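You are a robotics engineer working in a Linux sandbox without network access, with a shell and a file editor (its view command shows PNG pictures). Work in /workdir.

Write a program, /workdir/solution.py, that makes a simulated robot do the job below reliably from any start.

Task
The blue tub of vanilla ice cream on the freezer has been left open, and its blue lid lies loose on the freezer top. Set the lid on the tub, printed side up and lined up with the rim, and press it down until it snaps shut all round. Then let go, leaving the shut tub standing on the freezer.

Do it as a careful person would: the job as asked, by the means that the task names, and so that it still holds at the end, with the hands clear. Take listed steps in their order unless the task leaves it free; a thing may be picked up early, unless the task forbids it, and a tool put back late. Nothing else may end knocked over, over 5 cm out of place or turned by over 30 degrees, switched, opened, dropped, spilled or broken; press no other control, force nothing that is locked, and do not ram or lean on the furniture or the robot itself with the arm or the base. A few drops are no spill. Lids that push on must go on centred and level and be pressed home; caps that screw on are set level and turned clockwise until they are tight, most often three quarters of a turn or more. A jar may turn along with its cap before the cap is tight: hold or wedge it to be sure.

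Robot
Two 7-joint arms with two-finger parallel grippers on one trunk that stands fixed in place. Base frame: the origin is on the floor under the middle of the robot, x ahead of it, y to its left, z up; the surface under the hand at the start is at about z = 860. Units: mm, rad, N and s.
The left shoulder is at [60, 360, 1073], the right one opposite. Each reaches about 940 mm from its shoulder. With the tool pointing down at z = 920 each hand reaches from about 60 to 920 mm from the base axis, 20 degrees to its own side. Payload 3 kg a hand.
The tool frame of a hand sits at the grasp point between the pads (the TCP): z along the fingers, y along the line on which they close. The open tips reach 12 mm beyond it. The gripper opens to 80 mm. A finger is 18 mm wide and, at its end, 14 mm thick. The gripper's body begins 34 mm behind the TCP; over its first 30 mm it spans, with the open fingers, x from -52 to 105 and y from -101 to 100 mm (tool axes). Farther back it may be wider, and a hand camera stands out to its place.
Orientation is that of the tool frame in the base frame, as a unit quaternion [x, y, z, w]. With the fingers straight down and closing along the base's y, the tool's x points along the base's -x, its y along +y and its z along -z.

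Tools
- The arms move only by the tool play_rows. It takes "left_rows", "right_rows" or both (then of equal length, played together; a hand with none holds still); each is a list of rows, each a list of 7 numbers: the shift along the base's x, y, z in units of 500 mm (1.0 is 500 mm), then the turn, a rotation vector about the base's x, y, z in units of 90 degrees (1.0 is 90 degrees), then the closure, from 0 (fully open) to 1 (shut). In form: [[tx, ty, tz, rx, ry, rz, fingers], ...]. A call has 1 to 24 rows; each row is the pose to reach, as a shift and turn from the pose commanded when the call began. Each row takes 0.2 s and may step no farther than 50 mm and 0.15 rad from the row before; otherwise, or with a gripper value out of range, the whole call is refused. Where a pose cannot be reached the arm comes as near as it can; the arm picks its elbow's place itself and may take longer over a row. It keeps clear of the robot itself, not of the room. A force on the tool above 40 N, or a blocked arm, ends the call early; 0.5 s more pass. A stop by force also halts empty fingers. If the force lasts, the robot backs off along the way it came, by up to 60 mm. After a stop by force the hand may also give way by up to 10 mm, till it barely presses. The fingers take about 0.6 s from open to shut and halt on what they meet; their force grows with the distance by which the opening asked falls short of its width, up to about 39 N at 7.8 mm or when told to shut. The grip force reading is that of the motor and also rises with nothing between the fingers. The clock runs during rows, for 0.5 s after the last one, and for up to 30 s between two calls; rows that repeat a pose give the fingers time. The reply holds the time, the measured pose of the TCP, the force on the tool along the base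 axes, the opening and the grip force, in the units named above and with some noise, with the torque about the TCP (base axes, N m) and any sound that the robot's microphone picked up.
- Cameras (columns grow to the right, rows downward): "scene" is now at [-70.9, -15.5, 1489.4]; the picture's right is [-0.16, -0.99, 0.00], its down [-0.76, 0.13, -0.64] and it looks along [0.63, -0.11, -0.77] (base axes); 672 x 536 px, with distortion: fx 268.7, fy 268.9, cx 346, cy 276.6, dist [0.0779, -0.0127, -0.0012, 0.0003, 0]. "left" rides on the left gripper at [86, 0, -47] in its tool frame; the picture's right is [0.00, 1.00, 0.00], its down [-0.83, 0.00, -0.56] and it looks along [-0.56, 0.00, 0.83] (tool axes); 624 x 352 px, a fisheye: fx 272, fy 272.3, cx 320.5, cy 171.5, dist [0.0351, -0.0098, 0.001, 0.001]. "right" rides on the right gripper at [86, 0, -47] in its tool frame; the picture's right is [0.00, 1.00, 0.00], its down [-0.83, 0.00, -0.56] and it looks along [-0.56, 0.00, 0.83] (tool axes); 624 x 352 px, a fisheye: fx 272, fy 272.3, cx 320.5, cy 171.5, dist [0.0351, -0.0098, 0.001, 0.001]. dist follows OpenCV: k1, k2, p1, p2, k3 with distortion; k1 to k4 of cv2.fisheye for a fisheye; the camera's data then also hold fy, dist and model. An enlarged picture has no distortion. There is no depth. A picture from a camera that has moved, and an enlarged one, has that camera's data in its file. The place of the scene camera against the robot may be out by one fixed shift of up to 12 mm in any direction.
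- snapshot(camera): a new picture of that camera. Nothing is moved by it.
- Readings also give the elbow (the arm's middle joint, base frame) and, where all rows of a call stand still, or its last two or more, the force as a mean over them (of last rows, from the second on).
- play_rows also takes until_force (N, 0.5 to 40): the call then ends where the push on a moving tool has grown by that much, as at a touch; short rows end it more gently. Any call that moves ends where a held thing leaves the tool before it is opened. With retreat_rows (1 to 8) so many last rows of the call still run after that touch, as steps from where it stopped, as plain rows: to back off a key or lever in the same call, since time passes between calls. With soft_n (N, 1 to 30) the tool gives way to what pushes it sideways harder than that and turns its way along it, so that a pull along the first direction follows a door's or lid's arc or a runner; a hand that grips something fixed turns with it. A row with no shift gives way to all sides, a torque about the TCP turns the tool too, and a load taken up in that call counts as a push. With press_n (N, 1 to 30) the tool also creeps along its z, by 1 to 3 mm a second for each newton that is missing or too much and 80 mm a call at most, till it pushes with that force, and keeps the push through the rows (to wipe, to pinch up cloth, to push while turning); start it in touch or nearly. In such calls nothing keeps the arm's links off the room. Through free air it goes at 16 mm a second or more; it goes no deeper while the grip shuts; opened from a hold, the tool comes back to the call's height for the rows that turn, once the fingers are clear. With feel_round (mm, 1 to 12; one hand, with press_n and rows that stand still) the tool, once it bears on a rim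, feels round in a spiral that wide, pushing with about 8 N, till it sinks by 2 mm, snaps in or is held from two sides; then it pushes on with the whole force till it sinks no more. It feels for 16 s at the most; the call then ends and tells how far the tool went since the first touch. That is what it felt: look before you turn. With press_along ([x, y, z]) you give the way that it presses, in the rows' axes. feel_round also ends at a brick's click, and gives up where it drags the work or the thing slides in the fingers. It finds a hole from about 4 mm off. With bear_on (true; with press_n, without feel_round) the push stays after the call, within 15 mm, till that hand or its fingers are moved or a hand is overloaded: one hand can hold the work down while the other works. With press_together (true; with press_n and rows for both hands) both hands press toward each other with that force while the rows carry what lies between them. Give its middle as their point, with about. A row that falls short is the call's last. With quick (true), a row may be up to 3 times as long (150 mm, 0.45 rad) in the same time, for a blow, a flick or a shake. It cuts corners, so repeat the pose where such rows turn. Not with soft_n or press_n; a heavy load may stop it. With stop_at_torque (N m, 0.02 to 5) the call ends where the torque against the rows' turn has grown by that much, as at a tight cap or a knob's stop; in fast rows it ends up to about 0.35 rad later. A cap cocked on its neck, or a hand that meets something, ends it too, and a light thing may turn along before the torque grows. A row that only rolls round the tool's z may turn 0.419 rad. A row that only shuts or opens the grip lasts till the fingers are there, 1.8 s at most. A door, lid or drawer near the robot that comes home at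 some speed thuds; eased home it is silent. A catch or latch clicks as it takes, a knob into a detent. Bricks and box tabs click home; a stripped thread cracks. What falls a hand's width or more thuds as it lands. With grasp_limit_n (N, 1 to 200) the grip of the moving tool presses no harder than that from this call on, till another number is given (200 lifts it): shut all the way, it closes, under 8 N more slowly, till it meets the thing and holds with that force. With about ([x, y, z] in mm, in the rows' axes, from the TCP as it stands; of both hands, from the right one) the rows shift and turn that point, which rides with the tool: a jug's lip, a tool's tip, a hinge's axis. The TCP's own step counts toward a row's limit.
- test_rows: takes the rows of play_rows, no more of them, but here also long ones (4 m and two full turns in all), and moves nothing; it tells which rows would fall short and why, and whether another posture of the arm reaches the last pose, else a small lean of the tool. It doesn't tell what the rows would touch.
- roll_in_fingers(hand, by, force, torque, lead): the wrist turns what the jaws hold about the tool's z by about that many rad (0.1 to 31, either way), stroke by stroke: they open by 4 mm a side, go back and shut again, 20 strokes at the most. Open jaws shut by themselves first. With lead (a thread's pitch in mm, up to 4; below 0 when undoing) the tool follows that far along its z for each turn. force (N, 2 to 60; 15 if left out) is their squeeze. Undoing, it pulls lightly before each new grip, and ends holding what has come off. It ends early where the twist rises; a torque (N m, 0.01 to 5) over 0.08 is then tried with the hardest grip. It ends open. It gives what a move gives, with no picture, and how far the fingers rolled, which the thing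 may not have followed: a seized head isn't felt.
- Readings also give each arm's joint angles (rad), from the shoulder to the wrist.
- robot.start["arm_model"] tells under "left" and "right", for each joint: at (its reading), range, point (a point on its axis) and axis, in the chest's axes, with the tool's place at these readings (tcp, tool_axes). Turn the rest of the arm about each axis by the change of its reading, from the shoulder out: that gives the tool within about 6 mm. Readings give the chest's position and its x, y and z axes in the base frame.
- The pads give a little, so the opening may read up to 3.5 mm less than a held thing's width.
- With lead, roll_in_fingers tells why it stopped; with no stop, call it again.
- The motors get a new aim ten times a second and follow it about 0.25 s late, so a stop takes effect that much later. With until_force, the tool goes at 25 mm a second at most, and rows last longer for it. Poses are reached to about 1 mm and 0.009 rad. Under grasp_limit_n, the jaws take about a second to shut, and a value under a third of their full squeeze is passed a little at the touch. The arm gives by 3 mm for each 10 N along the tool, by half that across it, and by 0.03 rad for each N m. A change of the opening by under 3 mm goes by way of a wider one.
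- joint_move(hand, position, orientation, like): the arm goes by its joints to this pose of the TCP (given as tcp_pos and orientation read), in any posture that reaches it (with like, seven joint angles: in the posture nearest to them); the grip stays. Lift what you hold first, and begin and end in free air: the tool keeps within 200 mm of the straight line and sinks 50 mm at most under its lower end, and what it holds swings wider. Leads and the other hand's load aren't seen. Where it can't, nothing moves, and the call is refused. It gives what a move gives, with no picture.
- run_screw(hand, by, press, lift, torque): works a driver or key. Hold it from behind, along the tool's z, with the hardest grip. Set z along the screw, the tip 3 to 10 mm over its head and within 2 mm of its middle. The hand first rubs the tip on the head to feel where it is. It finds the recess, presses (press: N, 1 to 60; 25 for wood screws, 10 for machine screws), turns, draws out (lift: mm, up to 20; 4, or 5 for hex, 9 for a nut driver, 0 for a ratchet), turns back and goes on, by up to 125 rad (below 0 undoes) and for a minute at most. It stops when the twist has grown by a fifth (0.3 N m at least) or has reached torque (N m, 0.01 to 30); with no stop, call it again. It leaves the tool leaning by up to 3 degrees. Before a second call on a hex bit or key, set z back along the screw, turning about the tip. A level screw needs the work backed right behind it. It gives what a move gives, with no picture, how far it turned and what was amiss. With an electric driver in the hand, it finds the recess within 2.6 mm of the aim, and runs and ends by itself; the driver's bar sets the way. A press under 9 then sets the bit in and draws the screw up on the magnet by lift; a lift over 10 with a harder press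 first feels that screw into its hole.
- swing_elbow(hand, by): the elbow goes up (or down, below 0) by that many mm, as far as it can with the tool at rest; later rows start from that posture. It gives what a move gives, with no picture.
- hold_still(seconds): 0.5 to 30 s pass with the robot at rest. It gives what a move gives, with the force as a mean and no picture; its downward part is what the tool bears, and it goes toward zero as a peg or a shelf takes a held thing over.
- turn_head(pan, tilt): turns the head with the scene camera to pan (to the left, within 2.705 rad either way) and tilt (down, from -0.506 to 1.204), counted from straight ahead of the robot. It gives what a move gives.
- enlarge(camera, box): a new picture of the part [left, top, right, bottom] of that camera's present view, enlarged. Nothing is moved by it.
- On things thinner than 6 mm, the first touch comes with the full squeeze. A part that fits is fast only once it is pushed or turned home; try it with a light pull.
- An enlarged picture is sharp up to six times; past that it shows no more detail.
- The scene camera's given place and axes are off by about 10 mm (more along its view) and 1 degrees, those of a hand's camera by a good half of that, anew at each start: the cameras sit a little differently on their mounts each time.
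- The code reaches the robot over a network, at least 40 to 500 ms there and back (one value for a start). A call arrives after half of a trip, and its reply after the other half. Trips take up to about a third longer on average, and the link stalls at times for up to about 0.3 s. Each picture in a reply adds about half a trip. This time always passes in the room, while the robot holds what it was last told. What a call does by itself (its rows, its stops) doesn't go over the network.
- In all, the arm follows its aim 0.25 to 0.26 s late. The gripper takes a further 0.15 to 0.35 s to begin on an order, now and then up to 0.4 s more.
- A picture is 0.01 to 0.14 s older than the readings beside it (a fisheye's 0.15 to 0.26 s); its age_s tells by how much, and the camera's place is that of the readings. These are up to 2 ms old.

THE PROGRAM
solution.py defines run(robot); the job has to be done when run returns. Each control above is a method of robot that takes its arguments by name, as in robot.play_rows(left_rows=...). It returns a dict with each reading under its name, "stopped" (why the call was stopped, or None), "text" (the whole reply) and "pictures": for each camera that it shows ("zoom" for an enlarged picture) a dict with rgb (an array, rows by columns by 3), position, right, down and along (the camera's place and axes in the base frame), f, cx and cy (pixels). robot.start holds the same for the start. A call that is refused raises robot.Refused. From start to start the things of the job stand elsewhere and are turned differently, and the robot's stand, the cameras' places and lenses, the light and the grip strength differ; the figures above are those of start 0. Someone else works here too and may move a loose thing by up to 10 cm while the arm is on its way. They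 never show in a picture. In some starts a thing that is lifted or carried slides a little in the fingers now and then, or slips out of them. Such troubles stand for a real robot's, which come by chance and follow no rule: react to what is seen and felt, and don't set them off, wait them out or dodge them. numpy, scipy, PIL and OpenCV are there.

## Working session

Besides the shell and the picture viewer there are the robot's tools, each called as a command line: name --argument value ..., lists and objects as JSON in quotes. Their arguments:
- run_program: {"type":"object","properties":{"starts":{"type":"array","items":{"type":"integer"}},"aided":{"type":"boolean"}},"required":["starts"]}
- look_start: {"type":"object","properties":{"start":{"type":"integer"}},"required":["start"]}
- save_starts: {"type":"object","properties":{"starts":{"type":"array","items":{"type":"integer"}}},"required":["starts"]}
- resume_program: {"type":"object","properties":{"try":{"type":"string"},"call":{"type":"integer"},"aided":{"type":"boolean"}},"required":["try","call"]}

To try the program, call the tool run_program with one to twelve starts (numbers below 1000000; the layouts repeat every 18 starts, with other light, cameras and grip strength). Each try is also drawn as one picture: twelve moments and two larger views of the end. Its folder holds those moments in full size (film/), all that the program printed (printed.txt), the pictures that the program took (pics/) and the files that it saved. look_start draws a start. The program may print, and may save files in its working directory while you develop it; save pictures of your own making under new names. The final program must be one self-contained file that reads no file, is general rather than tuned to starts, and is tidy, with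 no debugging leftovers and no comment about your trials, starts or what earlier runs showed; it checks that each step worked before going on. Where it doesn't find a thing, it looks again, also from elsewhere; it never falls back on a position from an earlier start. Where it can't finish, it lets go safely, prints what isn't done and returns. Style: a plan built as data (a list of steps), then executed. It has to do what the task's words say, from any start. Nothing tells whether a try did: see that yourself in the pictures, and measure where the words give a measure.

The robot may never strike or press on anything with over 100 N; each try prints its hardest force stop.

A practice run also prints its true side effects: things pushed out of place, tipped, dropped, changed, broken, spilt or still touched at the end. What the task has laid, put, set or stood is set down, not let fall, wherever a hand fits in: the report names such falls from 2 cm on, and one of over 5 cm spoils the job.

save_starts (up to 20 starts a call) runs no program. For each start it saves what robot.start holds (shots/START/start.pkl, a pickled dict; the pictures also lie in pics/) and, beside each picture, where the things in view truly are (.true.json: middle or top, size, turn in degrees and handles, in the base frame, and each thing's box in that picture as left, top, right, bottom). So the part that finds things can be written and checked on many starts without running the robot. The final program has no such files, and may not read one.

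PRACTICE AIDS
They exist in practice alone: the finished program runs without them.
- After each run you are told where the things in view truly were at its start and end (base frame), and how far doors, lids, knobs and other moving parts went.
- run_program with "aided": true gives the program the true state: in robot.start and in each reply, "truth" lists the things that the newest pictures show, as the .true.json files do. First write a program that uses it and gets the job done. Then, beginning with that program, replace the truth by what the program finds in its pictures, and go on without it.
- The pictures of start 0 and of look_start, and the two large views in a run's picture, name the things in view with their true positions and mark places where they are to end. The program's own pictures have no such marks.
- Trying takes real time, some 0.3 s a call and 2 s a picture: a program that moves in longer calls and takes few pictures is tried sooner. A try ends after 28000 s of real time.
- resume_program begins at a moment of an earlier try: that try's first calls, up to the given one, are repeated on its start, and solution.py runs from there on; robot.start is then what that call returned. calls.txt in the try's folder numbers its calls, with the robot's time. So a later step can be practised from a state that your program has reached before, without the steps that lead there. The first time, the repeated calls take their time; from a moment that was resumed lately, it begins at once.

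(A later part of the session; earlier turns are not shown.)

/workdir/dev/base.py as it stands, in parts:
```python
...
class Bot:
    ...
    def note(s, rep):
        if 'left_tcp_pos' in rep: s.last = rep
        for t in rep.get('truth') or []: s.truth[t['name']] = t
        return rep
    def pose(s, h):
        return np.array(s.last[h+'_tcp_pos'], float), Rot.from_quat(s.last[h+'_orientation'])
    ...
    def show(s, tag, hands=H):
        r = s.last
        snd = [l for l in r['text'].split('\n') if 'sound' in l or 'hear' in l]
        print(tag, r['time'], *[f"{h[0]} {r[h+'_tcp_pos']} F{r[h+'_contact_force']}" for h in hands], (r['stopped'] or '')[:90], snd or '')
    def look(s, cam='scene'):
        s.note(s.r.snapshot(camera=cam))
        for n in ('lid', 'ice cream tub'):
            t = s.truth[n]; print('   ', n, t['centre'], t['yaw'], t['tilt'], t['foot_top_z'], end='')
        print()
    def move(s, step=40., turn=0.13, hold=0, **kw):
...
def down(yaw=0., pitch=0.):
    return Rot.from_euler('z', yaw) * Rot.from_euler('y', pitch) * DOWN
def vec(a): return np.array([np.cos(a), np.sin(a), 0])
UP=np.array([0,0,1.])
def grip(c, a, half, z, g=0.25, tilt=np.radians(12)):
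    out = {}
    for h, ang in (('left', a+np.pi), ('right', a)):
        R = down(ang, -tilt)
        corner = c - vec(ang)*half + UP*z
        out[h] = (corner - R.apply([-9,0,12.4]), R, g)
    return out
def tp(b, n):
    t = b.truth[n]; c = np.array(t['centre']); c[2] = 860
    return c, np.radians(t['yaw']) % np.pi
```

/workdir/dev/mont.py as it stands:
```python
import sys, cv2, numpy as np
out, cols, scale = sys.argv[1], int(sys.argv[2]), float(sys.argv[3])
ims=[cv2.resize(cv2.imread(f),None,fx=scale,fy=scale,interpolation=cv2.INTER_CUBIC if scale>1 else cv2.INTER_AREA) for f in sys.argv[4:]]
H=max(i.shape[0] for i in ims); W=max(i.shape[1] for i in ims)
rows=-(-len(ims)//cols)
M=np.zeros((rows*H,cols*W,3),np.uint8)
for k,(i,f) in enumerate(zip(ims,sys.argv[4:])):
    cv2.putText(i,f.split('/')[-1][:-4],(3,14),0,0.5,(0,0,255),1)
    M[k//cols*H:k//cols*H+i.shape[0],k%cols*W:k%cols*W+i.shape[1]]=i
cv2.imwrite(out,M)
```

run_program --starts '[16]' --aided true

```text
start 16: the program ran to its end; ended at 43 s after 34 calls; force stops 0; side effects: ice cream tub is still touched; picture: runs/006_start16/film.png
truly, at the start (base frame, mm): ice cream tub middle [699.0, 179.0, 905.0], turned 111.0 degrees; lid middle [700.0, -150.0, 865.0], turned -90.0 degrees
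truly, at the end (base frame, mm): ice cream tub middle [678.0, 272.0, 905.0], turned 111.0 degrees; lid middle [711.0, 144.0, 913.0], turned -78.0 degrees; left freezer lid middle [1064.0, -3.0, 827.0], turned to -0.0 degrees (shut 0.0, open 56.0); left chest thermostat dial middle [486.0, -70.0, 668.0], turned to 90.0 degrees (shut 0.0, open 180.0)
truly, parts that move: left carton flap turns from 0 (shut) to 190 (open) degrees: 234.1 at the start, 234.1 to 234.1 on the way, 234.1 at the end; left chest thermostat dial turns from 0 (shut) to 180 (open) degrees: 90 at the start, 90 to 90 on the way, 90 at the end; left freezer lid turns from 0 (shut) to 56 (open) degrees: -0 at the start, -0 to -0 on the way, -0 at the end
0 [860.0, 949.0]
    lid [700.0, -150.0, 865.0] -90.0 0 [860.0, 870.0]    ice cream tub [699.0, 179.0, 905.0] 111.0 0 [860.0, 949.0]
lift 18.7 l [699.9, -55.0, 900.4] F[0.2, 4.8, -0.3] r [699.5, -245.0, 900.0] F[0.6, -4.7, -0.2]  
    lid [700.0, -150.0, 890.0] -90.0 0 [885.0, 895.0]    ice cream tub [699.0, 179.0, 905.0] 111.0 0 [860.0, 949.0]
lift 21.4 l [700.5, -54.9, 994.5] F[0.0, 3.6, -0.1] r [700.1, -244.6, 995.7] F[0.3, -3.2, -0.5]  
    lid [700.0, -150.0, 985.0] -90.0 1 [979.0, 990.0]    ice cream tub [699.0, 179.0, 905.0] 111.0 0 [860.0, 949.0]
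over 25.1 l [682.4, 107.7, 995.1] F[-0.7, 5.2, 0.3] r [716.9, -79.1, 994.8] F[0.6, -5.9, 0.0]  
over 28.4 l [665.0, 266.1, 995.1] F[0.6, 0.2, 0.5] r [731.1, 86.3, 995.0] F[0.5, -0.1, -0.4]  
    lid [705.0, 172.0, 933.0] -79.0 34 [875.0, 992.0]    ice cream tub [678.0, 272.0, 905.0] 111.0 0 [860.0, 949.0]
    lid [711.0, 145.0, 914.0] -79.0 35 [859.0, 969.0]    ice cream tub [678.0, 272.0, 905.0] 111.0 0 [860.0, 949.0]
over 31.2 l [665.1, 266.3, 970.1] F[0.2, -0.3, -0.6] r [730.8, 85.3, 969.6] F[0.6, 0.6, -0.5]  
    lid [711.0, 145.0, 914.0] -79.0 35 [859.0, 969.0]    ice cream tub [678.0, 272.0, 905.0] 111.0 0 [860.0, 949.0]
    lid [711.0, 145.0, 914.0] -79.0 35 [859.0, 969.0]    ice cream tub [678.0, 272.0, 905.0] 111.0 0 [860.0, 949.0]
    lid [711.0, 145.0, 914.0] -79.0 35 [859.0, 969.0]    ice cream tub [678.0, 272.0, 905.0] 111.0 0 [860.0, 949.0]
down 95 34.5 l [665.6, 266.2, 965.4] F[0.0, 0.7, -0.3] r [730.9, 85.3, 965.1] F[-0.2, -0.1, -0.1]  
    lid [711.0, 145.0, 914.0] -79.0 35 [859.0, 969.0]    ice cream tub [678.0, 272.0, 905.0] 111.0 0 [860.0, 949.0]
down 93 36.4 l [665.6, 266.0, 963.5] F[-0.8, -0.3, -0.3] r [730.8, 85.3, 962.8] F[0.1, -0.7, 0.3]  
    lid [711.0, 145.0, 914.0] -79.0 35 [859.0, 969.0]    ice cream tub [678.0, 272.0, 905.0] 111.0 0 [860.0, 949.0]
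down 91 38.2 l [665.4, 266.2, 962.6] F[1.0, 0.3, 2.7] r [730.9, 85.3, 960.4] F[0.3, 0.1, 0.3]  
    lid [711.0, 145.0, 914.0] -79.0 35 [859.0, 969.0]    ice cream tub [678.0, 272.0, 905.0] 111.0 0 [860.0, 949.0]
down 89 40.1 l [665.6, 266.2, 961.9] F[0.4, 0.1, 6.0] r [730.8, 85.0, 958.9] F[-0.2, 0.3, 0.2]  
    lid [711.0, 144.0, 914.0] -79.0 35 [859.0, 968.0]    ice cream tub [678.0, 272.0, 905.0] 111.0 0 [860.0, 949.0]
down 87 42.0 l [665.7, 266.3, 961.6] F[-0.7, -0.5, 8.5] r [730.4, 84.9, 957.0] F[1.0, -0.2, 0.3]  
    lid [711.0, 144.0, 913.0] -78.0 34 [859.0, 968.0]    ice cream tub [678.0, 272.0, 905.0] 111.0 0 [860.0, 949.0]
```

```bash
cd /workdir; head -32 $(ls -d runs/* | tail -1)/printed.txt | cut -c1-150
```

```text
above 3.3 l [700.0, -41.9, 1000.8] F[0.9, -0.9, 0.3] r [700.3, -258.0, 1000.2] F[0.2, 0.8, -0.2]  
    lid [700.0, -150.0, 865.0] -90.0 0 [860.0, 869.0]    ice cream tub [699.0, 179.0, 905.0] 111.0 0 [860.0, 949.0]
low 5.2 l [699.9, -44.6, 895.3] F[0.9, 0.1, 0.6] r [699.9, -256.2, 894.7] F[-0.7, -0.1, 1.1]  
low 6.8 l [699.9, -43.9, 875.1] F[-0.6, -0.5, -0.3] r [700.0, -256.8, 875.0] F[0.0, 0.2, -0.1]  
sq 88 8.8 l [699.3, -51.3, 875.1] F[-0.5, 0.7, -0.2] r [699.9, -249.6, 875.1] F[-1.1, -0.6, -0.3]  
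sq 86 10.2 l [699.9, -52.6, 875.3] F[0.0, -0.1, -0.1] r [699.5, -247.3, 875.0] F[0.7, 0.2, -0.5]  
sq 85 11.6 l [699.7, -53.8, 875.4] F[-0.3, 1.2, 0.3] r [699.3, -246.3, 875.0] F[0.2, -0.8, -1.3]  
sq 84 13.0 l [700.2, -54.6, 875.6] F[0.5, -0.2, 0.3] r [700.0, -245.4, 875.0] F[-0.4, 0.2, 0.3]  
sq 83 14.5 l [700.1, -55.0, 875.6] F[-0.5, 2.9, 0.3] r [699.8, -245.3, 875.0] F[0.4, -2.1, -0.2]  
sq 82 15.9 l [700.0, -55.2, 875.4] F[-0.5, 5.3, 0.2] r [699.5, -245.4, 875.0] F[-0.2, -5.1, -0.3]  
    lid [700.0, -150.0, 865.0] -90.0 0 [860.0, 870.0]    ice cream tub [699.0, 179.0, 905.0] 111.0 0 [860.0, 949.0]
    lid [700.0, -150.0, 865.0] -90.0 0 [860.0, 870.0]    ice cream tub [699.0, 179.0, 905.0] 111.0 0 [860.0, 949.0]
lift 18.7 l [699.9, -55.0, 900.4] F[0.2, 4.8, -0.3] r [699.5, -245.0, 900.0] F[0.6, -4.7, -0.2]  
    lid [700.0, -150.0, 890.0] -90.0 0 [885.0, 895.0]    ice cream tub [699.0, 179.0, 905.0] 111.0 0 [860.0, 949.0]
lift 21.4 l [700.5, -54.9, 994.5] F[0.0, 3.6, -0.1] r [700.1, -244.6, 995.7] F[0.3, -3.2, -0.5]  
    lid [700.0, -150.0, 985.0] -90.0 1 [979.0, 990.0]    ice cream tub [699.0, 179.0, 905.0] 111.0 0 [860.0, 949.0]
over 25.1 l [682.4, 107.7, 995.1] F[-0.7, 5.2, 0.3] r [716.9, -79.1, 994.8] F[0.6, -5.9, 0.0]  
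over 28.4 l [665.0, 266.1, 995.1] F[0.6, 0.2, 0.5] r [731.1, 86.3, 995.0] F[0.5, -0.1, -0.4]  
    lid [705.0, 172.0, 933.0] -79.0 34 [875.0, 992.0]    ice cream tub [678.0, 272.0, 905.0] 111.0 0 [860.0, 949.0]
    lid [711.0, 145.0, 914.0] -79.0 35 [859.0, 969.0]    ice cream tub [678.0, 272.0, 905.0] 111.0 0 [860.0, 949.0]
over 31.2 l [665.1, 266.3, 970.1] F[0.2, -0.3, -0.6] r [730.8, 85.3, 969.6] F[0.6, 0.6, -0.5]  
    lid [711.0, 145.0, 914.0] -79.0 35 [859.0, 969.0]    ice cream tub [678.0, 272.0, 905.0] 111.0 0 [860.0, 949.0]
    lid [711.0, 145.0, 914.0] -79.0 35 [859.0, 969.0]    ice cream tub [678.0, 272.0, 905.0] 111.0 0 [860.0, 949.0]
    lid [711.0, 145.0, 914.0] -79.0 35 [859.0, 969.0]    ice cream tub [678.0, 272.0, 905.0] 111.0 0 [860.0, 949.0]
down 95 34.5 l [665.6, 266.2, 965.4] F[0.0, 0.7, -0.3] r [730.9, 85.3, 965.1] F[-0.2, -0.1, -0.1]  
    lid [711.0, 145.0, 914.0] -79.0 35 [859.0, 969.0]    ice cream tub [678.0, 272.0, 905.0] 111.0 0 [860.0, 949.0]
down 93 36.4 l [665.6, 266.0, 963.5] F[-0.8, -0.3, -0.3] r [730.8, 85.3, 962.8] F[0.1, -0.7, 0.3]  
    lid [711.0, 145.0, 914.0] -79.0 35 [859.0, 969.0]    ice cream tub [678.0, 272.0, 905.0] 111.0 0 [860.0, 949.0]
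down 91 38.2 l [665.4, 266.2, 962.6] F[1.0, 0.3, 2.7] r [730.9, 85.3, 960.4] F[0.3, 0.1, 0.3]  
    lid [711.0, 145.0, 914.0] -79.0 35 [859.0, 969.0]    ice cream tub [678.0, 272.0, 905.0] 111.0 0 [860.0, 949.0]
down 89 40.1 l [665.6, 266.2, 961.9] F[0.4, 0.1, 6.0] r [730.8, 85.0, 958.9] F[-0.2, 0.3, 0.2]  
    lid [711.0, 144.0, 914.0] -79.0 35 [859.0, 968.0]    ice cream tub [678.0, 272.0, 905.0] 111.0 0 [860.0, 949.0]
```

```bash
cd /workdir; R=runs/006_start16; cat $R/calls.txt | tr '\n' ';'; grep -i -n "thud\|sound" $R/printed.txt | head; ls $R/pics/*.png | tr '\n' ' '; ls $R/film; python3 dev/mont.py pics/a.png 3 0.8 $(ls $R/pics/*.png | tail -n +5 | head -9)
```

```text
1 3.3 s play_rows;2 3.6 s snapshot;3 5.2 s play_rows;4 6.8 s play_rows;5 8.8 s play_rows;6 10.2 s play_rows;7 11.6 s play_rows;8 13.0 s play_rows;9 14.5 s play_rows;10 15.9 s play_rows;11 16.2 s snapshot;12 16.7 s snapshot;13 18.7 s play_rows;14 19.0 s snapshot;15 21.4 s play_rows;16 21.7 s snapshot;17 25.1 s play_rows;18 28.4 s play_rows;19 28.8 s snapshot;20 29.2 s snapshot;21 31.2 s play_rows;22 31.5 s snapshot;23 32.0 s snapshot;24 32.5 s snapshot;25 34.5 s play_rows;26 34.8 s snapshot;27 36.4 s play_rows;28 36.7 s snapshot;29 38.2 s play_rows;30 38.5 s snapshot;31 40.1 s play_rows;32 40.4 s snapshot;33 42.0 s play_rows;34 42.3 s snapshot;runs/006_start16/pics/000_left.png runs/006_start16/pics/000_right.png runs/006_start16/pics/000_scene.png runs/006_start16/pics/002_scene.png runs/006_start16/pics/013_right.png runs/006_start16/pics/014_left.png runs/006_start16/pics/016_right.png runs/006_start16/pics/019_right.png runs/006_start16/pics/023_right.png runs/006_start16/pics/024_left.png runs/006_start16/pics/026_right.png runs/006_start16/pics/027_left.png runs/006_start16/pics/028_scene.png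 runs/006_start16/pics/030_right.png runs/006_start16/pics/032_right.png runs/006_start16/pics/035_right.png runs/006_start16/pics/037_right.png runs/006_start16/pics/039_right.png 00_0s.png
01_4s.png
02_4s.png
03_9s.png
04_14s.png
05_21s.png
06_21s.png
07_28s.png
08_32s.png
09_38s.png
10_38s.png
11_43s.png
```

View /workdir/pics/a.png

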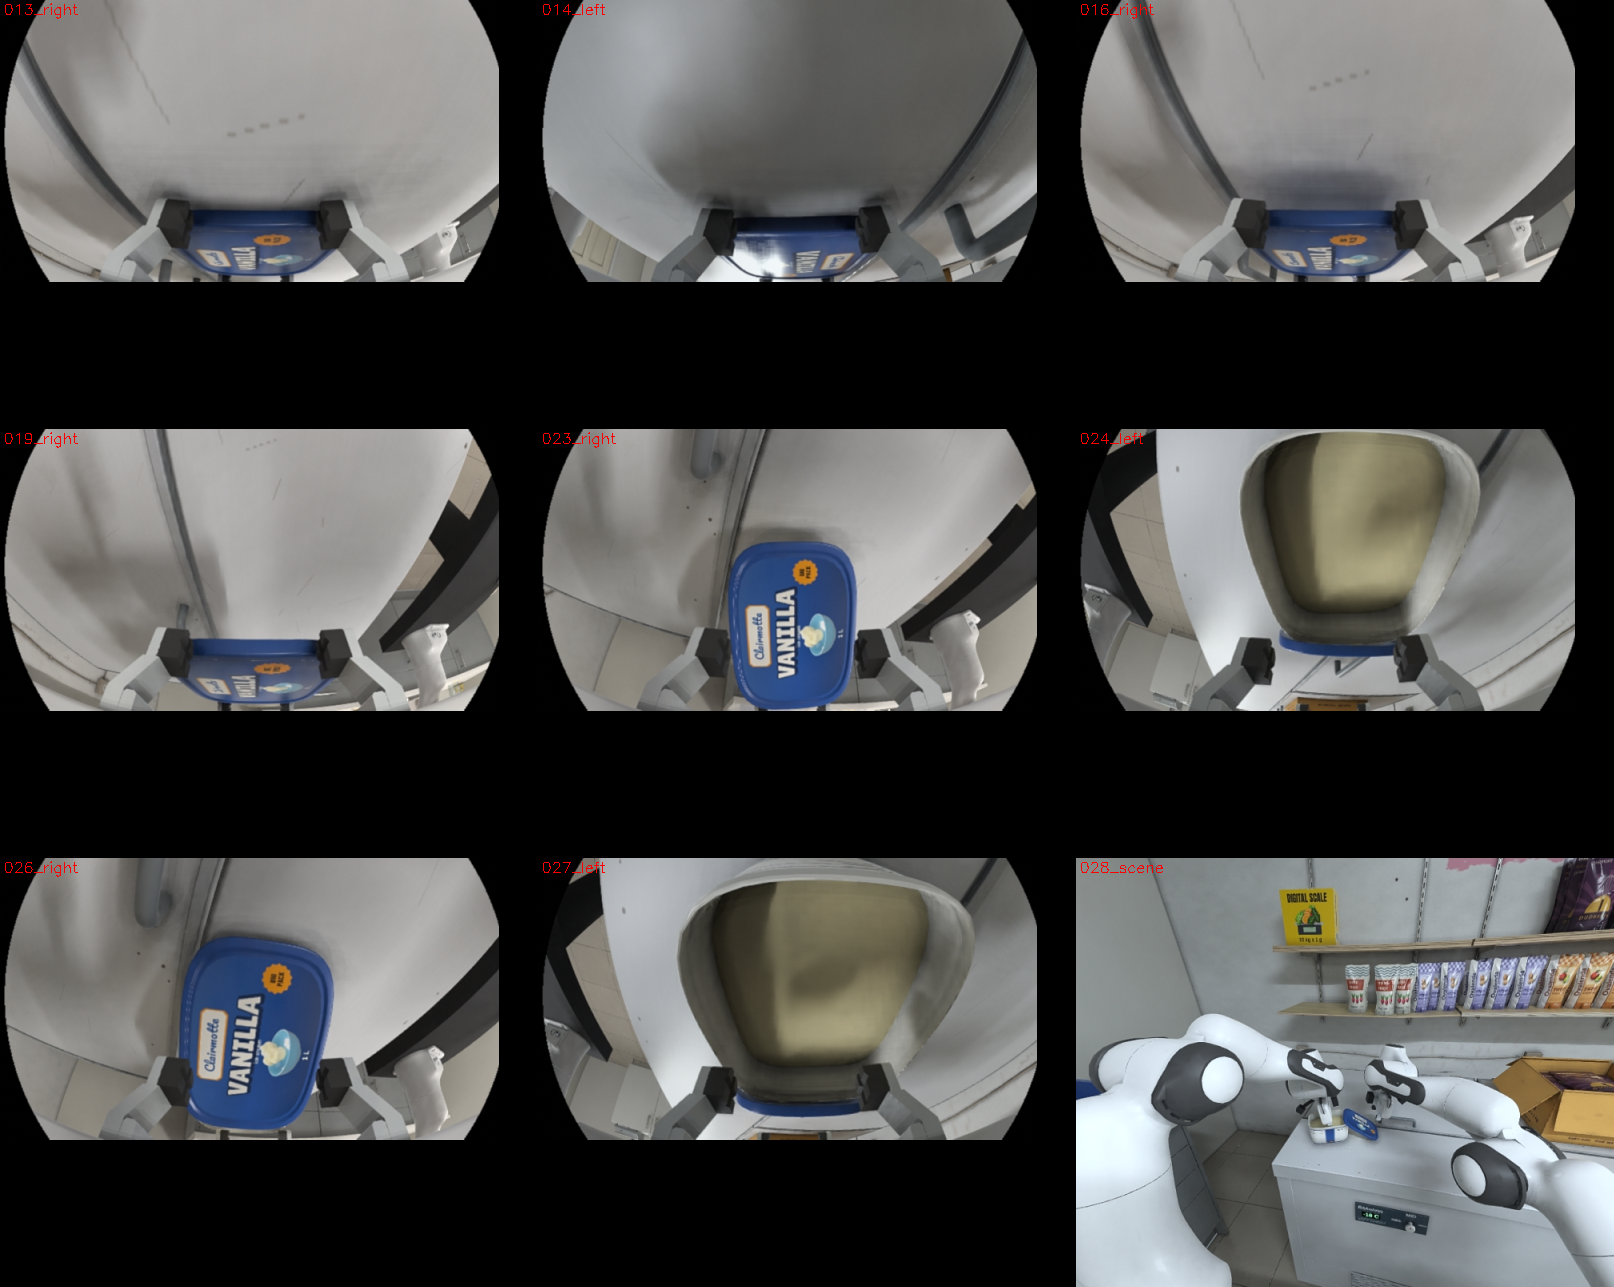

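```bash
cd /workdir; cat >> dev/base.py <<'EOF'
def path(b, fn, n, hold=0, **kw):
    """fn(s) for s in (0,1] gives {hand:(p,R,g)}"""
    goals = [fn(min(k,n)/n) for k in range(1, n+1+hold)]
    for i in range(0, len(goals), 24):
        part = goals[i:i+24]
        rows = {h+'_rows': [[*((g[h][0]-b.cmd[h][0])/500), *((g[h][1]*b.cmd[h][1].inv()).as_rotvec()/(np.pi/2)), g[h][2]] for g in part] for h in part[0]}
        rep = b.note(b.r.play_rows(**rows, **kw))
        for h in part[0]: b.cmd[h] = b.pose(h) if rep['stopped'] else part[-1][h][:2]
        if rep['stopped']: break
    return rep
EOF
cat dev/base.py > solution.py; cat >> solution.py <<'EOF'

def run(robot):
    b = Bot(robot)
    c, a = tp(b, 'lid')
    b.move(**grip(c, a, 94, 130)); b.show('above'); b.look()
    c, a = tp(b, 'lid')
    b.move(**grip(c, a, 92, 25)); b.show('low')
    b.move(**grip(c, a, 92, 5.0), step=5); b.show('low')
    half = 81
    b.move(**grip(c, a, half, 5.0), step=2, hold=2); b.show(f'sq {half}')
    b.move(**grip(c, a, half, 125), step=15); b.show('lift'); b.look('right')
    t, at = tp(b, 'ice cream tub')
    path(b, lambda s: grip(c+(t-c)*s, a+(at-a)*s, half, 125), 20); b.show('over'); b.look('right'); b.look('left')
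    c, a = t, at; t, at = tp(b, 'ice cream tub')
    path(b, lambda s: grip(c+(t-c)*s, a+(at-a)*s, half, 125-20*s), 8); b.show('over'); b.look('right'); b.look('left')
    for z in (95, 93, 91, 89, 87):
        b.move(**grip(t, at, half, z), step=2, hold=2); b.show(f'down {z}'); b.look('right')
EOF
```

```text
(no output)
```

run_program --starts '[3]' --aided true

```text
start 3: the program ran to its end; ended at 27 s after 23 calls; force stops 0; side effects: ice cream tub/cap is still touched; picture: runs/007_start3/film.png
truly, at the start (base frame, mm): ice cream tub middle [692.0, 168.0, 905.0], turned 68.0 degrees; lid middle [700.0, -150.0, 865.0], turned -90.0 degrees
truly, at the end (base frame, mm): ice cream tub middle [693.0, 169.0, 905.0], turned 68.0 degrees; lid middle [693.0, 169.0, 949.0], turned -112.0 degrees; left chest thermostat dial middle [486.0, -70.0, 668.0], turned to 90.0 degrees (shut 0.0, open 180.0); left freezer lid middle [1064.0, -3.0, 827.0], turned to -0.0 degrees (shut 0.0, open 56.0)
truly, parts that move: left carton flap turns from 0 (shut) to 190 (open) degrees: 234.1 at the start, 234.1 to 234.1 on the way, 234.1 at the end; left chest thermostat dial turns from 0 (shut) to 180 (open) degrees: 90 at the start, 90 to 90 on the way, 90 at the end; left freezer lid turns from 0 (shut) to 56 (open) degrees: -0 at the start, -0 to -0 on the way, -0 at the end
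above 4.0 l [700.1, -42.6, 1000.3] F[0.9, 0.7, 0.6] r [699.3, -255.6, 999.0] F[0.3, -0.7, 0.7]  
    lid [700.0, -150.0, 865.0] -90.0 0 [860.0, 869.0]    ice cream tub [692.0, 168.0, 905.0] 68.0 0 [860.0, 949.0]
low 5.5 l [699.5, -45.3, 895.4] F[-0.1, 0.5, -0.4] r [699.9, -254.4, 893.8] F[-0.1, -0.4, 0.0]  
low 7.7 l [700.6, -45.5, 874.2] F[-1.6, 0.6, -0.1] r [699.9, -254.2, 874.9] F[-0.4, 0.5, 0.1]  
sq 81 9.9 l [700.4, -55.1, 875.2] F[0.0, 5.5, 0.4] r [699.8, -245.2, 874.9] F[0.3, -4.3, 0.2]  
lift 12.1 l [699.9, -55.5, 994.5] F[0.0, 4.3, -0.7] r [699.9, -245.4, 995.9] F[-0.2, -4.3, -0.2]  
    lid [700.0, -150.0, 985.0] -90.0 1 [979.0, 991.0]    ice cream tub [692.0, 168.0, 905.0] 68.0 0 [860.0, 949.0]
over 16.9 l [727.4, 255.7, 996.5] F[1.7, 5.4, -0.2] r [656.8, 79.2, 995.5] F[-2.3, -4.5, 0.1]  
    lid [692.0, 168.0, 986.0] -112.0 0 [981.0, 991.0]    ice cream tub [692.0, 168.0, 905.0] 68.0 0 [860.0, 949.0]
    lid [692.0, 168.0, 986.0] -112.0 0 [981.0, 991.0]    ice cream tub [692.0, 168.0, 905.0] 68.0 0 [860.0, 949.0]
over 19.4 l [727.5, 256.3, 975.2] F[3.1, 4.8, -0.1] r [657.1, 80.2, 974.2] F[-1.5, -6.0, -0.7]  
    lid [692.0, 168.0, 964.0] -112.0 0 [959.0, 970.0]    ice cream tub [692.0, 168.0, 905.0] 68.0 0 [860.0, 949.0]
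    lid [692.0, 168.0, 964.0] -112.0 0 [959.0, 970.0]    ice cream tub [692.0, 168.0, 905.0] 68.0 0 [860.0, 949.0]
down 95 21.8 l [727.8, 256.4, 965.1] F[2.2, 5.9, 0.3] r [657.2, 80.5, 964.3] F[-3.3, -5.9, 0.0]  
    lid [693.0, 169.0, 955.0] -112.0 0 [950.0, 960.0]    ice cream tub [692.0, 168.0, 905.0] 68.0 0 [860.0, 949.0]
down 93 23.1 l [727.9, 256.6, 963.4] F[2.9, 5.5, 0.6] r [657.6, 80.5, 963.2] F[-3.0, -5.0, -0.3]  
    lid [693.0, 168.0, 953.0] -112.0 0 [948.0, 958.0]    ice cream tub [692.0, 168.0, 905.0] 68.0 0 [860.0, 949.0]
down 91 24.5 l [728.3, 256.6, 962.2] F[2.3, 5.7, 0.2] r [657.4, 80.6, 960.2] F[-3.2, -4.7, 0.0]  
    lid [693.0, 169.0, 951.0] -112.0 0 [946.0, 957.0]    ice cream tub [693.0, 169.0, 905.0] 68.0 0 [860.0, 949.0]
down 89 25.9 l [728.2, 256.5, 960.3] F[2.6, 6.0, 0.1] r [657.3, 80.4, 959.1] F[-2.4, -5.9, 0.5]  
    lid [693.0, 168.0, 950.0] -112.0 0 [944.0, 955.0]    ice cream tub [693.0, 169.0, 905.0] 68.0 0 [860.0, 949.0]
down 87 27.2 l [728.2, 256.8, 959.8] F[3.1, 5.4, 2.2] r [657.5, 80.8, 958.6] F[-2.0, -4.6, 3.1]  
    lid [693.0, 169.0, 949.0] -112.0 0 [945.0, 954.0]    ice cream tub [693.0, 169.0, 905.0] 68.0 0 [860.0, 949.0]
```

```bash
cd /workdir; R=$(ls -d runs/* | tail -1); head -8 $R/printed.txt | cut -c1-150; cat $R/calls.txt | tr '\n' ';'
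```

```text
above 4.0 l [700.1, -42.6, 1000.3] F[0.9, 0.7, 0.6] r [699.3, -255.6, 999.0] F[0.3, -0.7, 0.7]  
    lid [700.0, -150.0, 865.0] -90.0 0 [860.0, 869.0]    ice cream tub [692.0, 168.0, 905.0] 68.0 0 [860.0, 949.0]
low 5.5 l [699.5, -45.3, 895.4] F[-0.1, 0.5, -0.4] r [699.9, -254.4, 893.8] F[-0.1, -0.4, 0.0]  
low 7.7 l [700.6, -45.5, 874.2] F[-1.6, 0.6, -0.1] r [699.9, -254.2, 874.9] F[-0.4, 0.5, 0.1]  
sq 81 9.9 l [700.4, -55.1, 875.2] F[0.0, 5.5, 0.4] r [699.8, -245.2, 874.9] F[0.3, -4.3, 0.2]  
lift 12.1 l [699.9, -55.5, 994.5] F[0.0, 4.3, -0.7] r [699.9, -245.4, 995.9] F[-0.2, -4.3, -0.2]  
    lid [700.0, -150.0, 985.0] -90.0 1 [979.0, 991.0]    ice cream tub [692.0, 168.0, 905.0] 68.0 0 [860.0, 949.0]
over 16.9 l [727.4, 255.7, 996.5] F[1.7, 5.4, -0.2] r [656.8, 79.2, 995.5] F[-2.3, -4.5, 0.1]  
1 4.0 s play_rows;2 4.1 s snapshot;3 5.5 s play_rows;4 7.7 s play_rows;5 9.9 s play_rows;6 12.1 s play_rows;7 12.2 s snapshot;8 16.9 s play_rows;9 17.0 s snapshot;10 17.2 s snapshot;11 19.4 s play_rows;12 19.5 s snapshot;13 19.7 s snapshot;14 21.8 s play_rows;15 21.9 s snapshot;16 23.1 s play_rows;17 23.2 s snapshot;18 24.5 s play_rows;19 24.6 s snapshot;20 25.9 s play_rows;21 26.0 s snapshot;22 27.2 s play_rows;23 27.4 s snapshot;
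```

```bash
cd /workdir; sed -i "s/snd = \[l for l in r\['text'\].split('\\\\n') if 'sound' in l or 'hear' in l\]/snd = [l for l in r['text'].split('\\\\n') if not l.startswith(('time','left','right','chest','head','stopped'))]/" dev/base.py; grep -n "snd =" dev/base.py; cat dev/base.py > solution.py; cat >> solution.py <<'EOF'

def run(robot):
    b = Bot(robot); b.look()
    t, at = tp(b, 'ice cream tub')
    b.move(**grip(t, at, 95, 90), step=2, hold=1); b.show('release'); b.look()
    b.move(**grip(t, at, 100, 150)); 
    b.move(right=([550,-200,1100], down(), 0))
    R = down(at-np.pi/2)
    b.move(left=(t+UP*200, R, 0)); b.look('left')
    b.move(left=(t+UP*115, R, 0))
    for z in (106, 103, 100, 97, 94, 92, 90, 88):
        rep = b.move(left=(t+UP*z, R, 0), step=1.5, hold=2); b.show(f'z {z}', ['left'])
        if rep['stopped']: break
    print(list(rep.keys()))
    b.move(left=(t+UP*200, R, 0)); b.look('left')
EOF
```

```text
19:        snd = [l for l in r['text'].split('\n') if not l.startswith(('time','left','right','chest','head','stopped'))]
```

resume_program --try "runs/007_start3" --call 22 --aided true

```text
start 3: the program ran to its end; ended at 52 s after 18 calls; force stops 0; side effects: none; picture: runs/008_start3/film.png
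truly, at the start (base frame, mm): ice cream tub middle [692.0, 168.0, 905.0], turned 68.0 degrees; lid middle [700.0, -150.0, 865.0], turned -90.0 degrees
truly, at the end (base frame, mm): ice cream tub middle [694.0, 169.0, 905.0], turned 68.0 degrees; lid middle [693.0, 168.0, 949.0], turned -112.0 degrees
truly, parts that move: left carton flap turns from 0 (shut) to 190 (open) degrees: 234.1 at the start, 234.1 to 234.1 on the way, 234.1 at the end; left chest thermostat dial turns from 0 (shut) to 180 (open) degrees: 90 at the start, 90 to 90 on the way, 90 at the end; left freezer lid turns from 0 (shut) to 56 (open) degrees: -0 at the start, -0 to -0 on the way, -0 at the end
    lid [693.0, 169.0, 949.0] -112.0 0 [945.0, 954.0]    ice cream tub [693.0, 169.0, 905.0] 68.0 0 [860.0, 949.0]
release 29.5 l [731.1, 264.4, 957.5] F[-0.1, 0.0, 0.6] r [653.8, 72.3, 958.6] F[-1.6, 0.6, -0.1]  
    lid [693.0, 168.0, 949.0] -112.0 0 [945.0, 954.0]    ice cream tub [693.0, 169.0, 905.0] 68.0 0 [860.0, 949.0]
    lid [693.0, 168.0, 949.0] -112.0 0 [945.0, 954.0]    ice cream tub [693.0, 169.0, 905.0] 68.0 0 [860.0, 949.0]
z 106 40.3 l [691.2, 166.2, 966.6] F[-3.1, 0.3, 5.8]  ['heard: snap']
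z 103 41.7 l [691.3, 166.1, 966.6] F[-2.4, 0.7, 10.4]  
z 100 43.1 l [691.4, 166.1, 966.5] F[-4.6, 2.8, 14.3]  
z 97 44.5 l [691.5, 166.0, 966.4] F[-6.6, 1.5, 19.0]  
z 94 46.0 l [691.6, 166.0, 966.4] F[-8.0, 2.5, 24.5]  
z 92 47.4 l [691.9, 166.1, 966.1] F[-10.8, 4.1, 28.6]  
z 90 48.8 l [692.1, 166.0, 966.1] F[-10.6, 4.4, 32.8]  
z 88 50.2 l [692.3, 166.0, 966.1] F[-12.3, 4.6, 36.7]  
['stopped', 'text', 'time', 'left_tcp_pos', 'left_orientation', 'left_contact_force', 'left_mean force', 'left_torque', 'left_width', 'left_finger_force', 'left_joint angles', 'left_elbow', 'right_tcp_pos', 'right_orientation', 'right_contact_force', 'right_mean force', 'right_torque', 'right_width', 'right_finger_force', 'right_joint angles', 'right_elbow', "left joints allow a turn about the tool's z of", 'chest position', 'chest axes', 'head pan, tilt', 'truth', 'pictures']
    lid [693.0, 168.0, 949.0] -112.0 0 [945.0, 954.0]    ice cream tub [694.0, 169.0, 905.0] 68.0 0 [860.0, 949.0]
```

```bash
cd /workdir; cat dev/base.py > solution.py; cat >> solution.py <<'EOF'

def run(robot):
    b = Bot(robot); b.look()
    t, at = tp(b, 'ice cream tub')
    b.move(**grip(t, at, 95, 90), step=2, hold=1); b.show('release')
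    b.move(**grip(t, at, 100, 150)); 
    b.move(right=([550,-200,1100], down(), 0))
    R = down(at-np.pi/2)
    b.move(left=(t+UP*150, R, 1))
    b.move(left=(t+UP*112, R, 1))
    for z in (108, 107, 106, 105, 104, 103, 101, 99):
        rep = b.move(left=(t+UP*z, R, 1), step=0.5, hold=2); b.show(f'z {z}', ['left'])
    b.move(left=(t+UP*115, R, 1))
    for u, v in ((62,38),(62,-38),(-62,-38),(-62,38),(0,48),(0,-48),(72,0),(-72,0)):
        p = t + vec(at)*u + vec(at+np.pi/2)*v
        b.move(left=(p+UP*112, R, 1))
        rep = b.move(left=(p+UP*94, R, 1), step=2, hold=2); b.show(f'{u} {v}', ['left'])
        b.move(left=(p+UP*112, R, 1))
    b.move(left=(t+UP*200, R, 0)); b.look('left')
    t, at = tp(b, 'ice cream tub')
    b.move(left=(t+UP*200+vec(at)*110, R, 0))
    b.move(**grip(t, at, 95, 150)); 
    b.move(**grip(t, at, 92, 89.5), step=10); 
    b.move(**grip(t, at, 78, 89.5), step=2, hold=2); b.show('sq')
    for z in (91, 93, 95, 98):
        b.move(**grip(t, at, 78, z), step=1, hold=2); b.show(f'up {z}'); b.look()
    b.move(**grip(t, at, 78, 89.5), step=2, hold=2); b.show('down')
    b.move(**grip(t, at, 95, 89.5), step=2, hold=2); b.show('release')
EOF
```

```text
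(no output)
```

resume_program --try "runs/007_start3" --call 22 --aided true

```text
start 3: the program ran to its end; ended at 112 s after 55 calls; force stops 0; side effects: none; picture: runs/009_start3/film.png
truly, at the start (base frame, mm): ice cream tub middle [692.0, 168.0, 905.0], turned 68.0 degrees; lid middle [700.0, -150.0, 865.0], turned -90.0 degrees
truly, at the end (base frame, mm): ice cream tub middle [693.0, 167.0, 905.0], turned 69.0 degrees; lid middle [693.0, 167.0, 949.0], turned -111.0 degrees; left chest thermostat dial middle [486.0, -70.0, 668.0], turned to 90.0 degrees (shut 0.0, open 180.0); left freezer lid middle [1064.0, -3.0, 827.0], turned to -0.0 degrees (shut 0.0, open 56.0)
truly, parts that move: left chest thermostat dial turns from 0 (shut) to 180 (open) degrees: 90 at the start, 90 to 90 on the way, 90 at the end; left freezer lid turns from 0 (shut) to 56 (open) degrees: -0 at the start, -0 to -0 on the way, -0 at the end
    lid [693.0, 169.0, 949.0] -112.0 0 [945.0, 954.0]    ice cream tub [693.0, 169.0, 905.0] 68.0 0 [860.0, 949.0]
release 29.4 l [730.8, 263.8, 957.6] F[-0.1, 0.0, 0.6] r [653.3, 72.1, 958.6] F[-1.6, 0.6, -0.1]  
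z 108 39.9 l [691.5, 165.6, 966.7] F[0.0, 0.0, 0.5]  ['heard: snap']
z 107 41.3 l [691.5, 165.6, 966.6] F[-0.2, 0.8, 1.8]  
z 106 42.7 l [691.5, 165.5, 966.5] F[-0.5, 0.2, 4.4]  
z 105 44.1 l [691.5, 165.5, 966.5] F[-1.5, 0.6, 5.7]  
z 104 45.5 l [691.5, 165.6, 966.5] F[-1.6, -1.2, 7.9]  
z 103 46.9 l [691.5, 165.5, 966.5] F[-2.4, 0.9, 9.7]  
z 101 48.7 l [691.6, 165.5, 966.4] F[-4.4, 1.9, 14.8]  
z 99 50.5 l [691.8, 165.4, 966.4] F[-4.1, 0.8, 16.4]  
62 38 55.3 l [679.8, 237.1, 966.2] F[-8.1, 2.4, 24.5]  
62 -38 60.1 l [751.1, 209.7, 966.0] F[-3.5, 2.6, 22.9]  
-62 -38 65.1 l [704.1, 93.8, 966.1] F[-4.1, 1.2, 21.6]  
-62 38 69.8 l [633.4, 122.6, 966.0] F[-8.5, 3.8, 25.6]  
0 48 74.4 l [647.4, 184.3, 966.2] F[-8.9, 4.4, 26.1]  
0 -48 79.2 l [737.0, 146.6, 966.2] F[-5.6, 0.0, 23.2]  
72 0 84.1 l [719.6, 232.5, 966.1] F[-2.0, 2.0, 24.2]  
-72 0 89.1 l [664.3, 98.2, 966.2] F[-7.7, 1.5, 24.7]  
    lid [694.0, 168.0, 949.0] -111.0 0 [945.0, 954.0]    ice cream tub [694.0, 168.0, 905.0] 69.0 0 [860.0, 949.0]
sq 100.4 l [728.2, 257.1, 958.1] F[7.7, 15.1, -2.5] r [661.2, 80.2, 958.1] F[-9.2, -15.7, 3.7]  
up 91 101.8 l [727.4, 257.1, 958.6] F[8.7, 14.5, -2.8] r [661.2, 80.1, 958.0] F[-9.1, -16.7, 1.9]  
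    lid [695.0, 168.0, 950.0] -111.0 0 [945.0, 955.0]    ice cream tub [695.0, 169.0, 905.0] 69.0 0 [860.0, 950.0]
up 93 103.4 l [727.9, 256.7, 960.1] F[7.8, 15.0, -2.9] r [660.9, 80.0, 958.0] F[-8.5, -15.4, -3.3]  
    lid [695.0, 168.0, 950.0] -111.0 1 [944.0, 956.0]    ice cream tub [695.0, 169.0, 905.0] 69.0 1 [860.0, 951.0]
up 95 105.1 l [728.0, 257.6, 962.3] F[9.7, 16.0, -2.5] r [661.4, 80.6, 959.8] F[-9.7, -15.6, -3.0]  
    lid [695.0, 169.0, 952.0] -111.0 1 [946.0, 959.0]    ice cream tub [695.0, 170.0, 907.0] 69.0 1 [861.0, 953.0]
up 98 106.9 l [728.0, 257.1, 965.5] F[8.0, 15.3, -3.4] r [660.9, 80.6, 962.5] F[-8.5, -15.5, -2.5]  
    lid [695.0, 169.0, 955.0] -111.0 1 [949.0, 962.0]    ice cream tub [695.0, 170.0, 910.0] 69.0 1 [864.0, 957.0]
down 109.0 l [727.9, 257.3, 958.4] F[7.9, 15.3, -1.9] r [661.0, 80.5, 958.1] F[-8.1, -15.7, 2.0]  
release 111.9 l [730.6, 263.1, 957.4] F[0.5, 0.3, -1.2] r [655.1, 69.9, 957.5] F[0.4, -0.1, 0.4]
```

```bash
cd /workdir; R=$(ls -d runs/* | tail -1); head -12 $R/printed.txt | cut -c1-150
```

```text
    lid [693.0, 169.0, 949.0] -112.0 0 [945.0, 954.0]    ice cream tub [693.0, 169.0, 905.0] 68.0 0 [860.0, 949.0]
release 29.4 l [730.8, 263.8, 957.6] F[-0.1, 0.0, 0.6] r [653.3, 72.1, 958.6] F[-1.6, 0.6, -0.1]  
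z 108 39.9 l [691.5, 165.6, 966.7] F[0.0, 0.0, 0.5]  ['heard: snap']
z 107 41.3 l [691.5, 165.6, 966.6] F[-0.2, 0.8, 1.8]  
z 106 42.7 l [691.5, 165.5, 966.5] F[-0.5, 0.2, 4.4]  
z 105 44.1 l [691.5, 165.5, 966.5] F[-1.5, 0.6, 5.7]  
z 104 45.5 l [691.5, 165.6, 966.5] F[-1.6, -1.2, 7.9]  
z 103 46.9 l [691.5, 165.5, 966.5] F[-2.4, 0.9, 9.7]  
z 101 48.7 l [691.6, 165.5, 966.4] F[-4.4, 1.9, 14.8]  
z 99 50.5 l [691.8, 165.4, 966.4] F[-4.1, 0.8, 16.4]  
62 38 55.3 l [679.8, 237.1, 966.2] F[-8.1, 2.4, 24.5]  
62 -38 60.1 l [751.1, 209.7, 966.0] F[-3.5, 2.6, 22.9]  
```

```bash
cd /workdir; cat dev/base.py > solution.py; cat >> solution.py <<'EOF'

def run(robot):
    b = Bot(robot); b.look()
    t, at = tp(b, 'ice cream tub')
    b.cmd = {h: v[:2] for h, v in grip(t, at, 81, 95).items()}
    def rel():
        b.note(robot.snapshot(camera='right'))
        l, la = tp(b, 'lid'); u, ua = tp(b, 'ice cream tub')
        print('   lid-tub', np.round([(l-u)@vec(at), (l-u)@vec(at+np.pi/2)],1), round(np.degrees(la-ua)), 'tub', np.round([(u-t)@vec(at), (u-t)@vec(at+np.pi/2)],1), b.truth['lid']['foot_top_z'])
    b.move(**grip(t, at, 81, 90), step=2); rel()
    for du, dv, da in ((8,0,0),(-8,0,0),(0,0,0),(0,8,0),(0,-8,0),(0,0,0),(0,0,8),(0,0,-8)):
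        b.move(**grip(t+vec(at)*du+vec(at+np.pi/2)*dv, at+np.radians(da), 81, 90), step=2, turn=0.02); b.show(f'{du} {dv} {da}'); rel()
EOF
```

```text
(no output)
```

resume_program --try "runs/007_start3" --call 14 --aided true

```text
start 3: the program ran to its end; ended at 41 s after 19 calls; force stops 0; side effects: ice cream tub/cap is still touched; picture: runs/010_start3/film.png
truly, at the start (base frame, mm): ice cream tub middle [692.0, 168.0, 905.0], turned 68.0 degrees; lid middle [700.0, -150.0, 865.0], turned -90.0 degrees
truly, at the end (base frame, mm): ice cream tub middle [693.0, 169.0, 905.0], turned 61.0 degrees; lid middle [692.0, 169.0, 950.0], turned -120.0 degrees; left chest thermostat dial middle [486.0, -70.0, 668.0], turned to 90.0 degrees (shut 0.0, open 180.0); left freezer lid middle [1064.0, -3.0, 827.0], turned to -0.0 degrees (shut 0.0, open 56.0)
truly, parts that move: left carton flap turns from 0 (shut) to 190 (open) degrees: 234.1 at the start, 234.1 to 234.1 on the way, 234.1 at the end; left chest thermostat dial turns from 0 (shut) to 180 (open) degrees: 90 at the start, 90 to 90 on the way, 90 at the end; left freezer lid turns from 0 (shut) to 56 (open) degrees: -0 at the start, -0 to -0 on the way, -0 at the end
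    lid [693.0, 169.0, 955.0] -112.0 0 [950.0, 960.0]    ice cream tub [692.0, 168.0, 905.0] 68.0 0 [860.0, 949.0]
   lid-tub [0. 0.] 0 tub [ 0.4 -0.9] [945.0, 956.0]
8 0 0 24.9 l [730.5, 264.1, 961.1] F[3.0, 4.8, -0.6] r [659.9, 88.0, 959.8] F[-3.4, -6.6, 0.5]  
   lid-tub [0.9 0.4] 0 tub [ 7.6 -0.2] [945.0, 956.0]
-8 0 0 27.3 l [725.3, 250.0, 960.8] F[2.4, 5.1, 0.3] r [654.0, 73.9, 959.3] F[-2.2, -3.6, 0.2]  
   lid-tub [0. 0.] 0 tub [-6.3 -0.4] [945.0, 955.0]
0 0 0 28.9 l [727.9, 255.4, 960.4] F[2.6, 4.3, 0.1] r [657.2, 79.4, 959.4] F[-2.6, -5.9, -0.8]  
   lid-tub [ 0.4 -0.9] 0 tub [-0.9 -0.4] [945.0, 955.0]
0 8 0 30.6 l [721.3, 258.9, 960.8] F[4.8, 4.7, 1.3] r [650.3, 82.9, 959.0] F[-1.3, -6.9, 0.8]  
   lid-tub [0. 0.] -1 tub [0.5 6.7] [944.0, 955.0]
0 -8 0 33.2 l [735.4, 253.9, 960.9] F[0.9, 5.2, -0.4] r [664.3, 77.9, 959.9] F[-3.5, -4.5, 0.4]  
   lid-tub [ 0.4 -0.9] 0 tub [ 0.8 -7.2] [945.0, 955.0]
0 0 0 35.0 l [727.5, 256.1, 961.2] F[3.8, 4.1, 0.0] r [657.0, 80.2, 960.0] F[-1.4, -5.1, -0.4]  
   lid-tub [-0.4  0.9] 0 tub [ 0.4 -0.9] [945.0, 956.0]
0 0 8 37.2 l [715.1, 260.9, 960.9] F[1.7, 5.2, 0.1] r [669.5, 76.6, 959.6] F[-1.3, -4.2, -0.6]  
   lid-tub [0. 0.] 2 tub [0. 0.] [945.0, 956.0]
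0 0 -8 40.8 l [739.3, 251.0, 960.8] F[3.7, 5.4, -0.2] r [645.2, 86.2, 959.2] F[-4.8, -5.6, 0.5]  
   lid-tub [-0.4  0.9] -1 tub [ 1.3 -0.6] [944.0, 956.0]
```

```bash
cd /workdir; cat dev/base.py > solution.py; cat >> solution.py <<'EOF'

def run(robot):
    b = Bot(robot)
    t, at = tp(b, 'ice cream tub')
    at = np.radians(12)
    # pinch the left long wall
    def pose(c, a, z, g): return dict(left=(c+vec(a+np.pi/2)*55+UP*z, down(a), g))
    b.move(**pose(t, at, 200, 0.7)); b.look('left')
    t, _ = tp(b, 'ice cream tub')
    b.move(**pose(t, at, 120, 0.7)); b.look('left')
    b.move(**pose(t, at, 86, 0.7), step=5); b.show('in', ['left'])
    b.move(**pose(t, at, 86, 1), hold=6, grasp_limit_n=20); b.show('shut', ['left']); print(b.last['left_width'], b.last['left_finger_force']); b.look('left')
    t2 = np.array([620,160,860.]); a2 = np.radians(90)
    path(b, lambda s: pose(t+(t2-t)*min(1,s*1.5), at+(a2-at)*max(0,s*1.5-.5), 86, 1), 24); b.show('moved', ['left']); b.look('left'); print(b.last['left_width'], b.last['left_finger_force'], b.last['left_torque'])
    b.move(**pose(t2, a2, 86, 0.7), hold=4); b.move(**pose(t2, a2, 200, 0.7)); b.look('left')
    b.move(left=([560,160,1020], down(), 0)); b.look('left')
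    b.move(left=([700,160,1100], down(), 0)); b.look('left')
EOF
```

```text
(no output)
```

run_program --starts '[1]' --aided true

```text
start 1: the program ran to its end; ended at 28 s after 16 calls; force stops 0; side effects: none; picture: runs/011_start1/film.png
truly, at the start (base frame, mm): ice cream tub middle [674.0, 21.0, 905.0], turned 12.0 degrees; lid middle [700.0, -150.0, 865.0], turned -90.0 degrees
truly, at the end (base frame, mm): ice cream tub middle [619.0, 159.0, 905.0], turned 89.0 degrees; lid middle [700.0, -150.0, 865.0], turned -90.0 degrees
truly, parts that move: left chest thermostat dial turns from 0 (shut) to 180 (open) degrees: 90 at the start, 90 to 90 on the way, 90 at the end; left freezer lid turns from 0 (shut) to 56 (open) degrees: -0 at the start, -0 to -0 on the way, -0 at the end
    lid [700.0, -150.0, 865.0] -90.0 0 [860.0, 869.0]    ice cream tub [674.0, 21.0, 905.0] 12.0 0 [860.0, 949.0]
    lid [700.0, -150.0, 865.0] -90.0 0 [860.0, 869.0]    ice cream tub [674.0, 21.0, 905.0] 12.0 0 [860.0, 949.0]
in 6.6 l [663.2, 74.6, 946.8] F[-0.4, 0.2, -0.5]  
shut 9.7 l [663.1, 74.4, 947.1] F[0.1, -0.2, 1.2]  
3.6 25.3
    lid [700.0, -150.0, 865.0] -90.0 0 [860.0, 869.0]    ice cream tub [674.0, 22.0, 905.0] 12.0 0 [860.0, 950.0]
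moved 15.9 l [564.9, 159.8, 947.1] F[0.4, -1.8, 1.5]  
    lid [700.0, -150.0, 865.0] -90.0 0 [860.0, 869.0]    ice cream tub [619.0, 159.0, 905.0] 89.0 0 [860.0, 950.0]
3.6 24.9 [0.01, -0.37, -0.17]
    lid [700.0, -150.0, 865.0] -90.0 0 [860.0, 869.0]    ice cream tub [619.0, 159.0, 905.0] 89.0 0 [860.0, 949.0]
    lid [700.0, -150.0, 865.0] -90.0 0 [860.0, 869.0]    ice cream tub [619.0, 159.0, 905.0] 89.0 0 [860.0, 949.0]
    lid [700.0, -150.0, 865.0] -90.0 0 [860.0, 869.0]    ice cream tub [619.0, 159.0, 905.0] 89.0 0 [860.0, 949.0]
```

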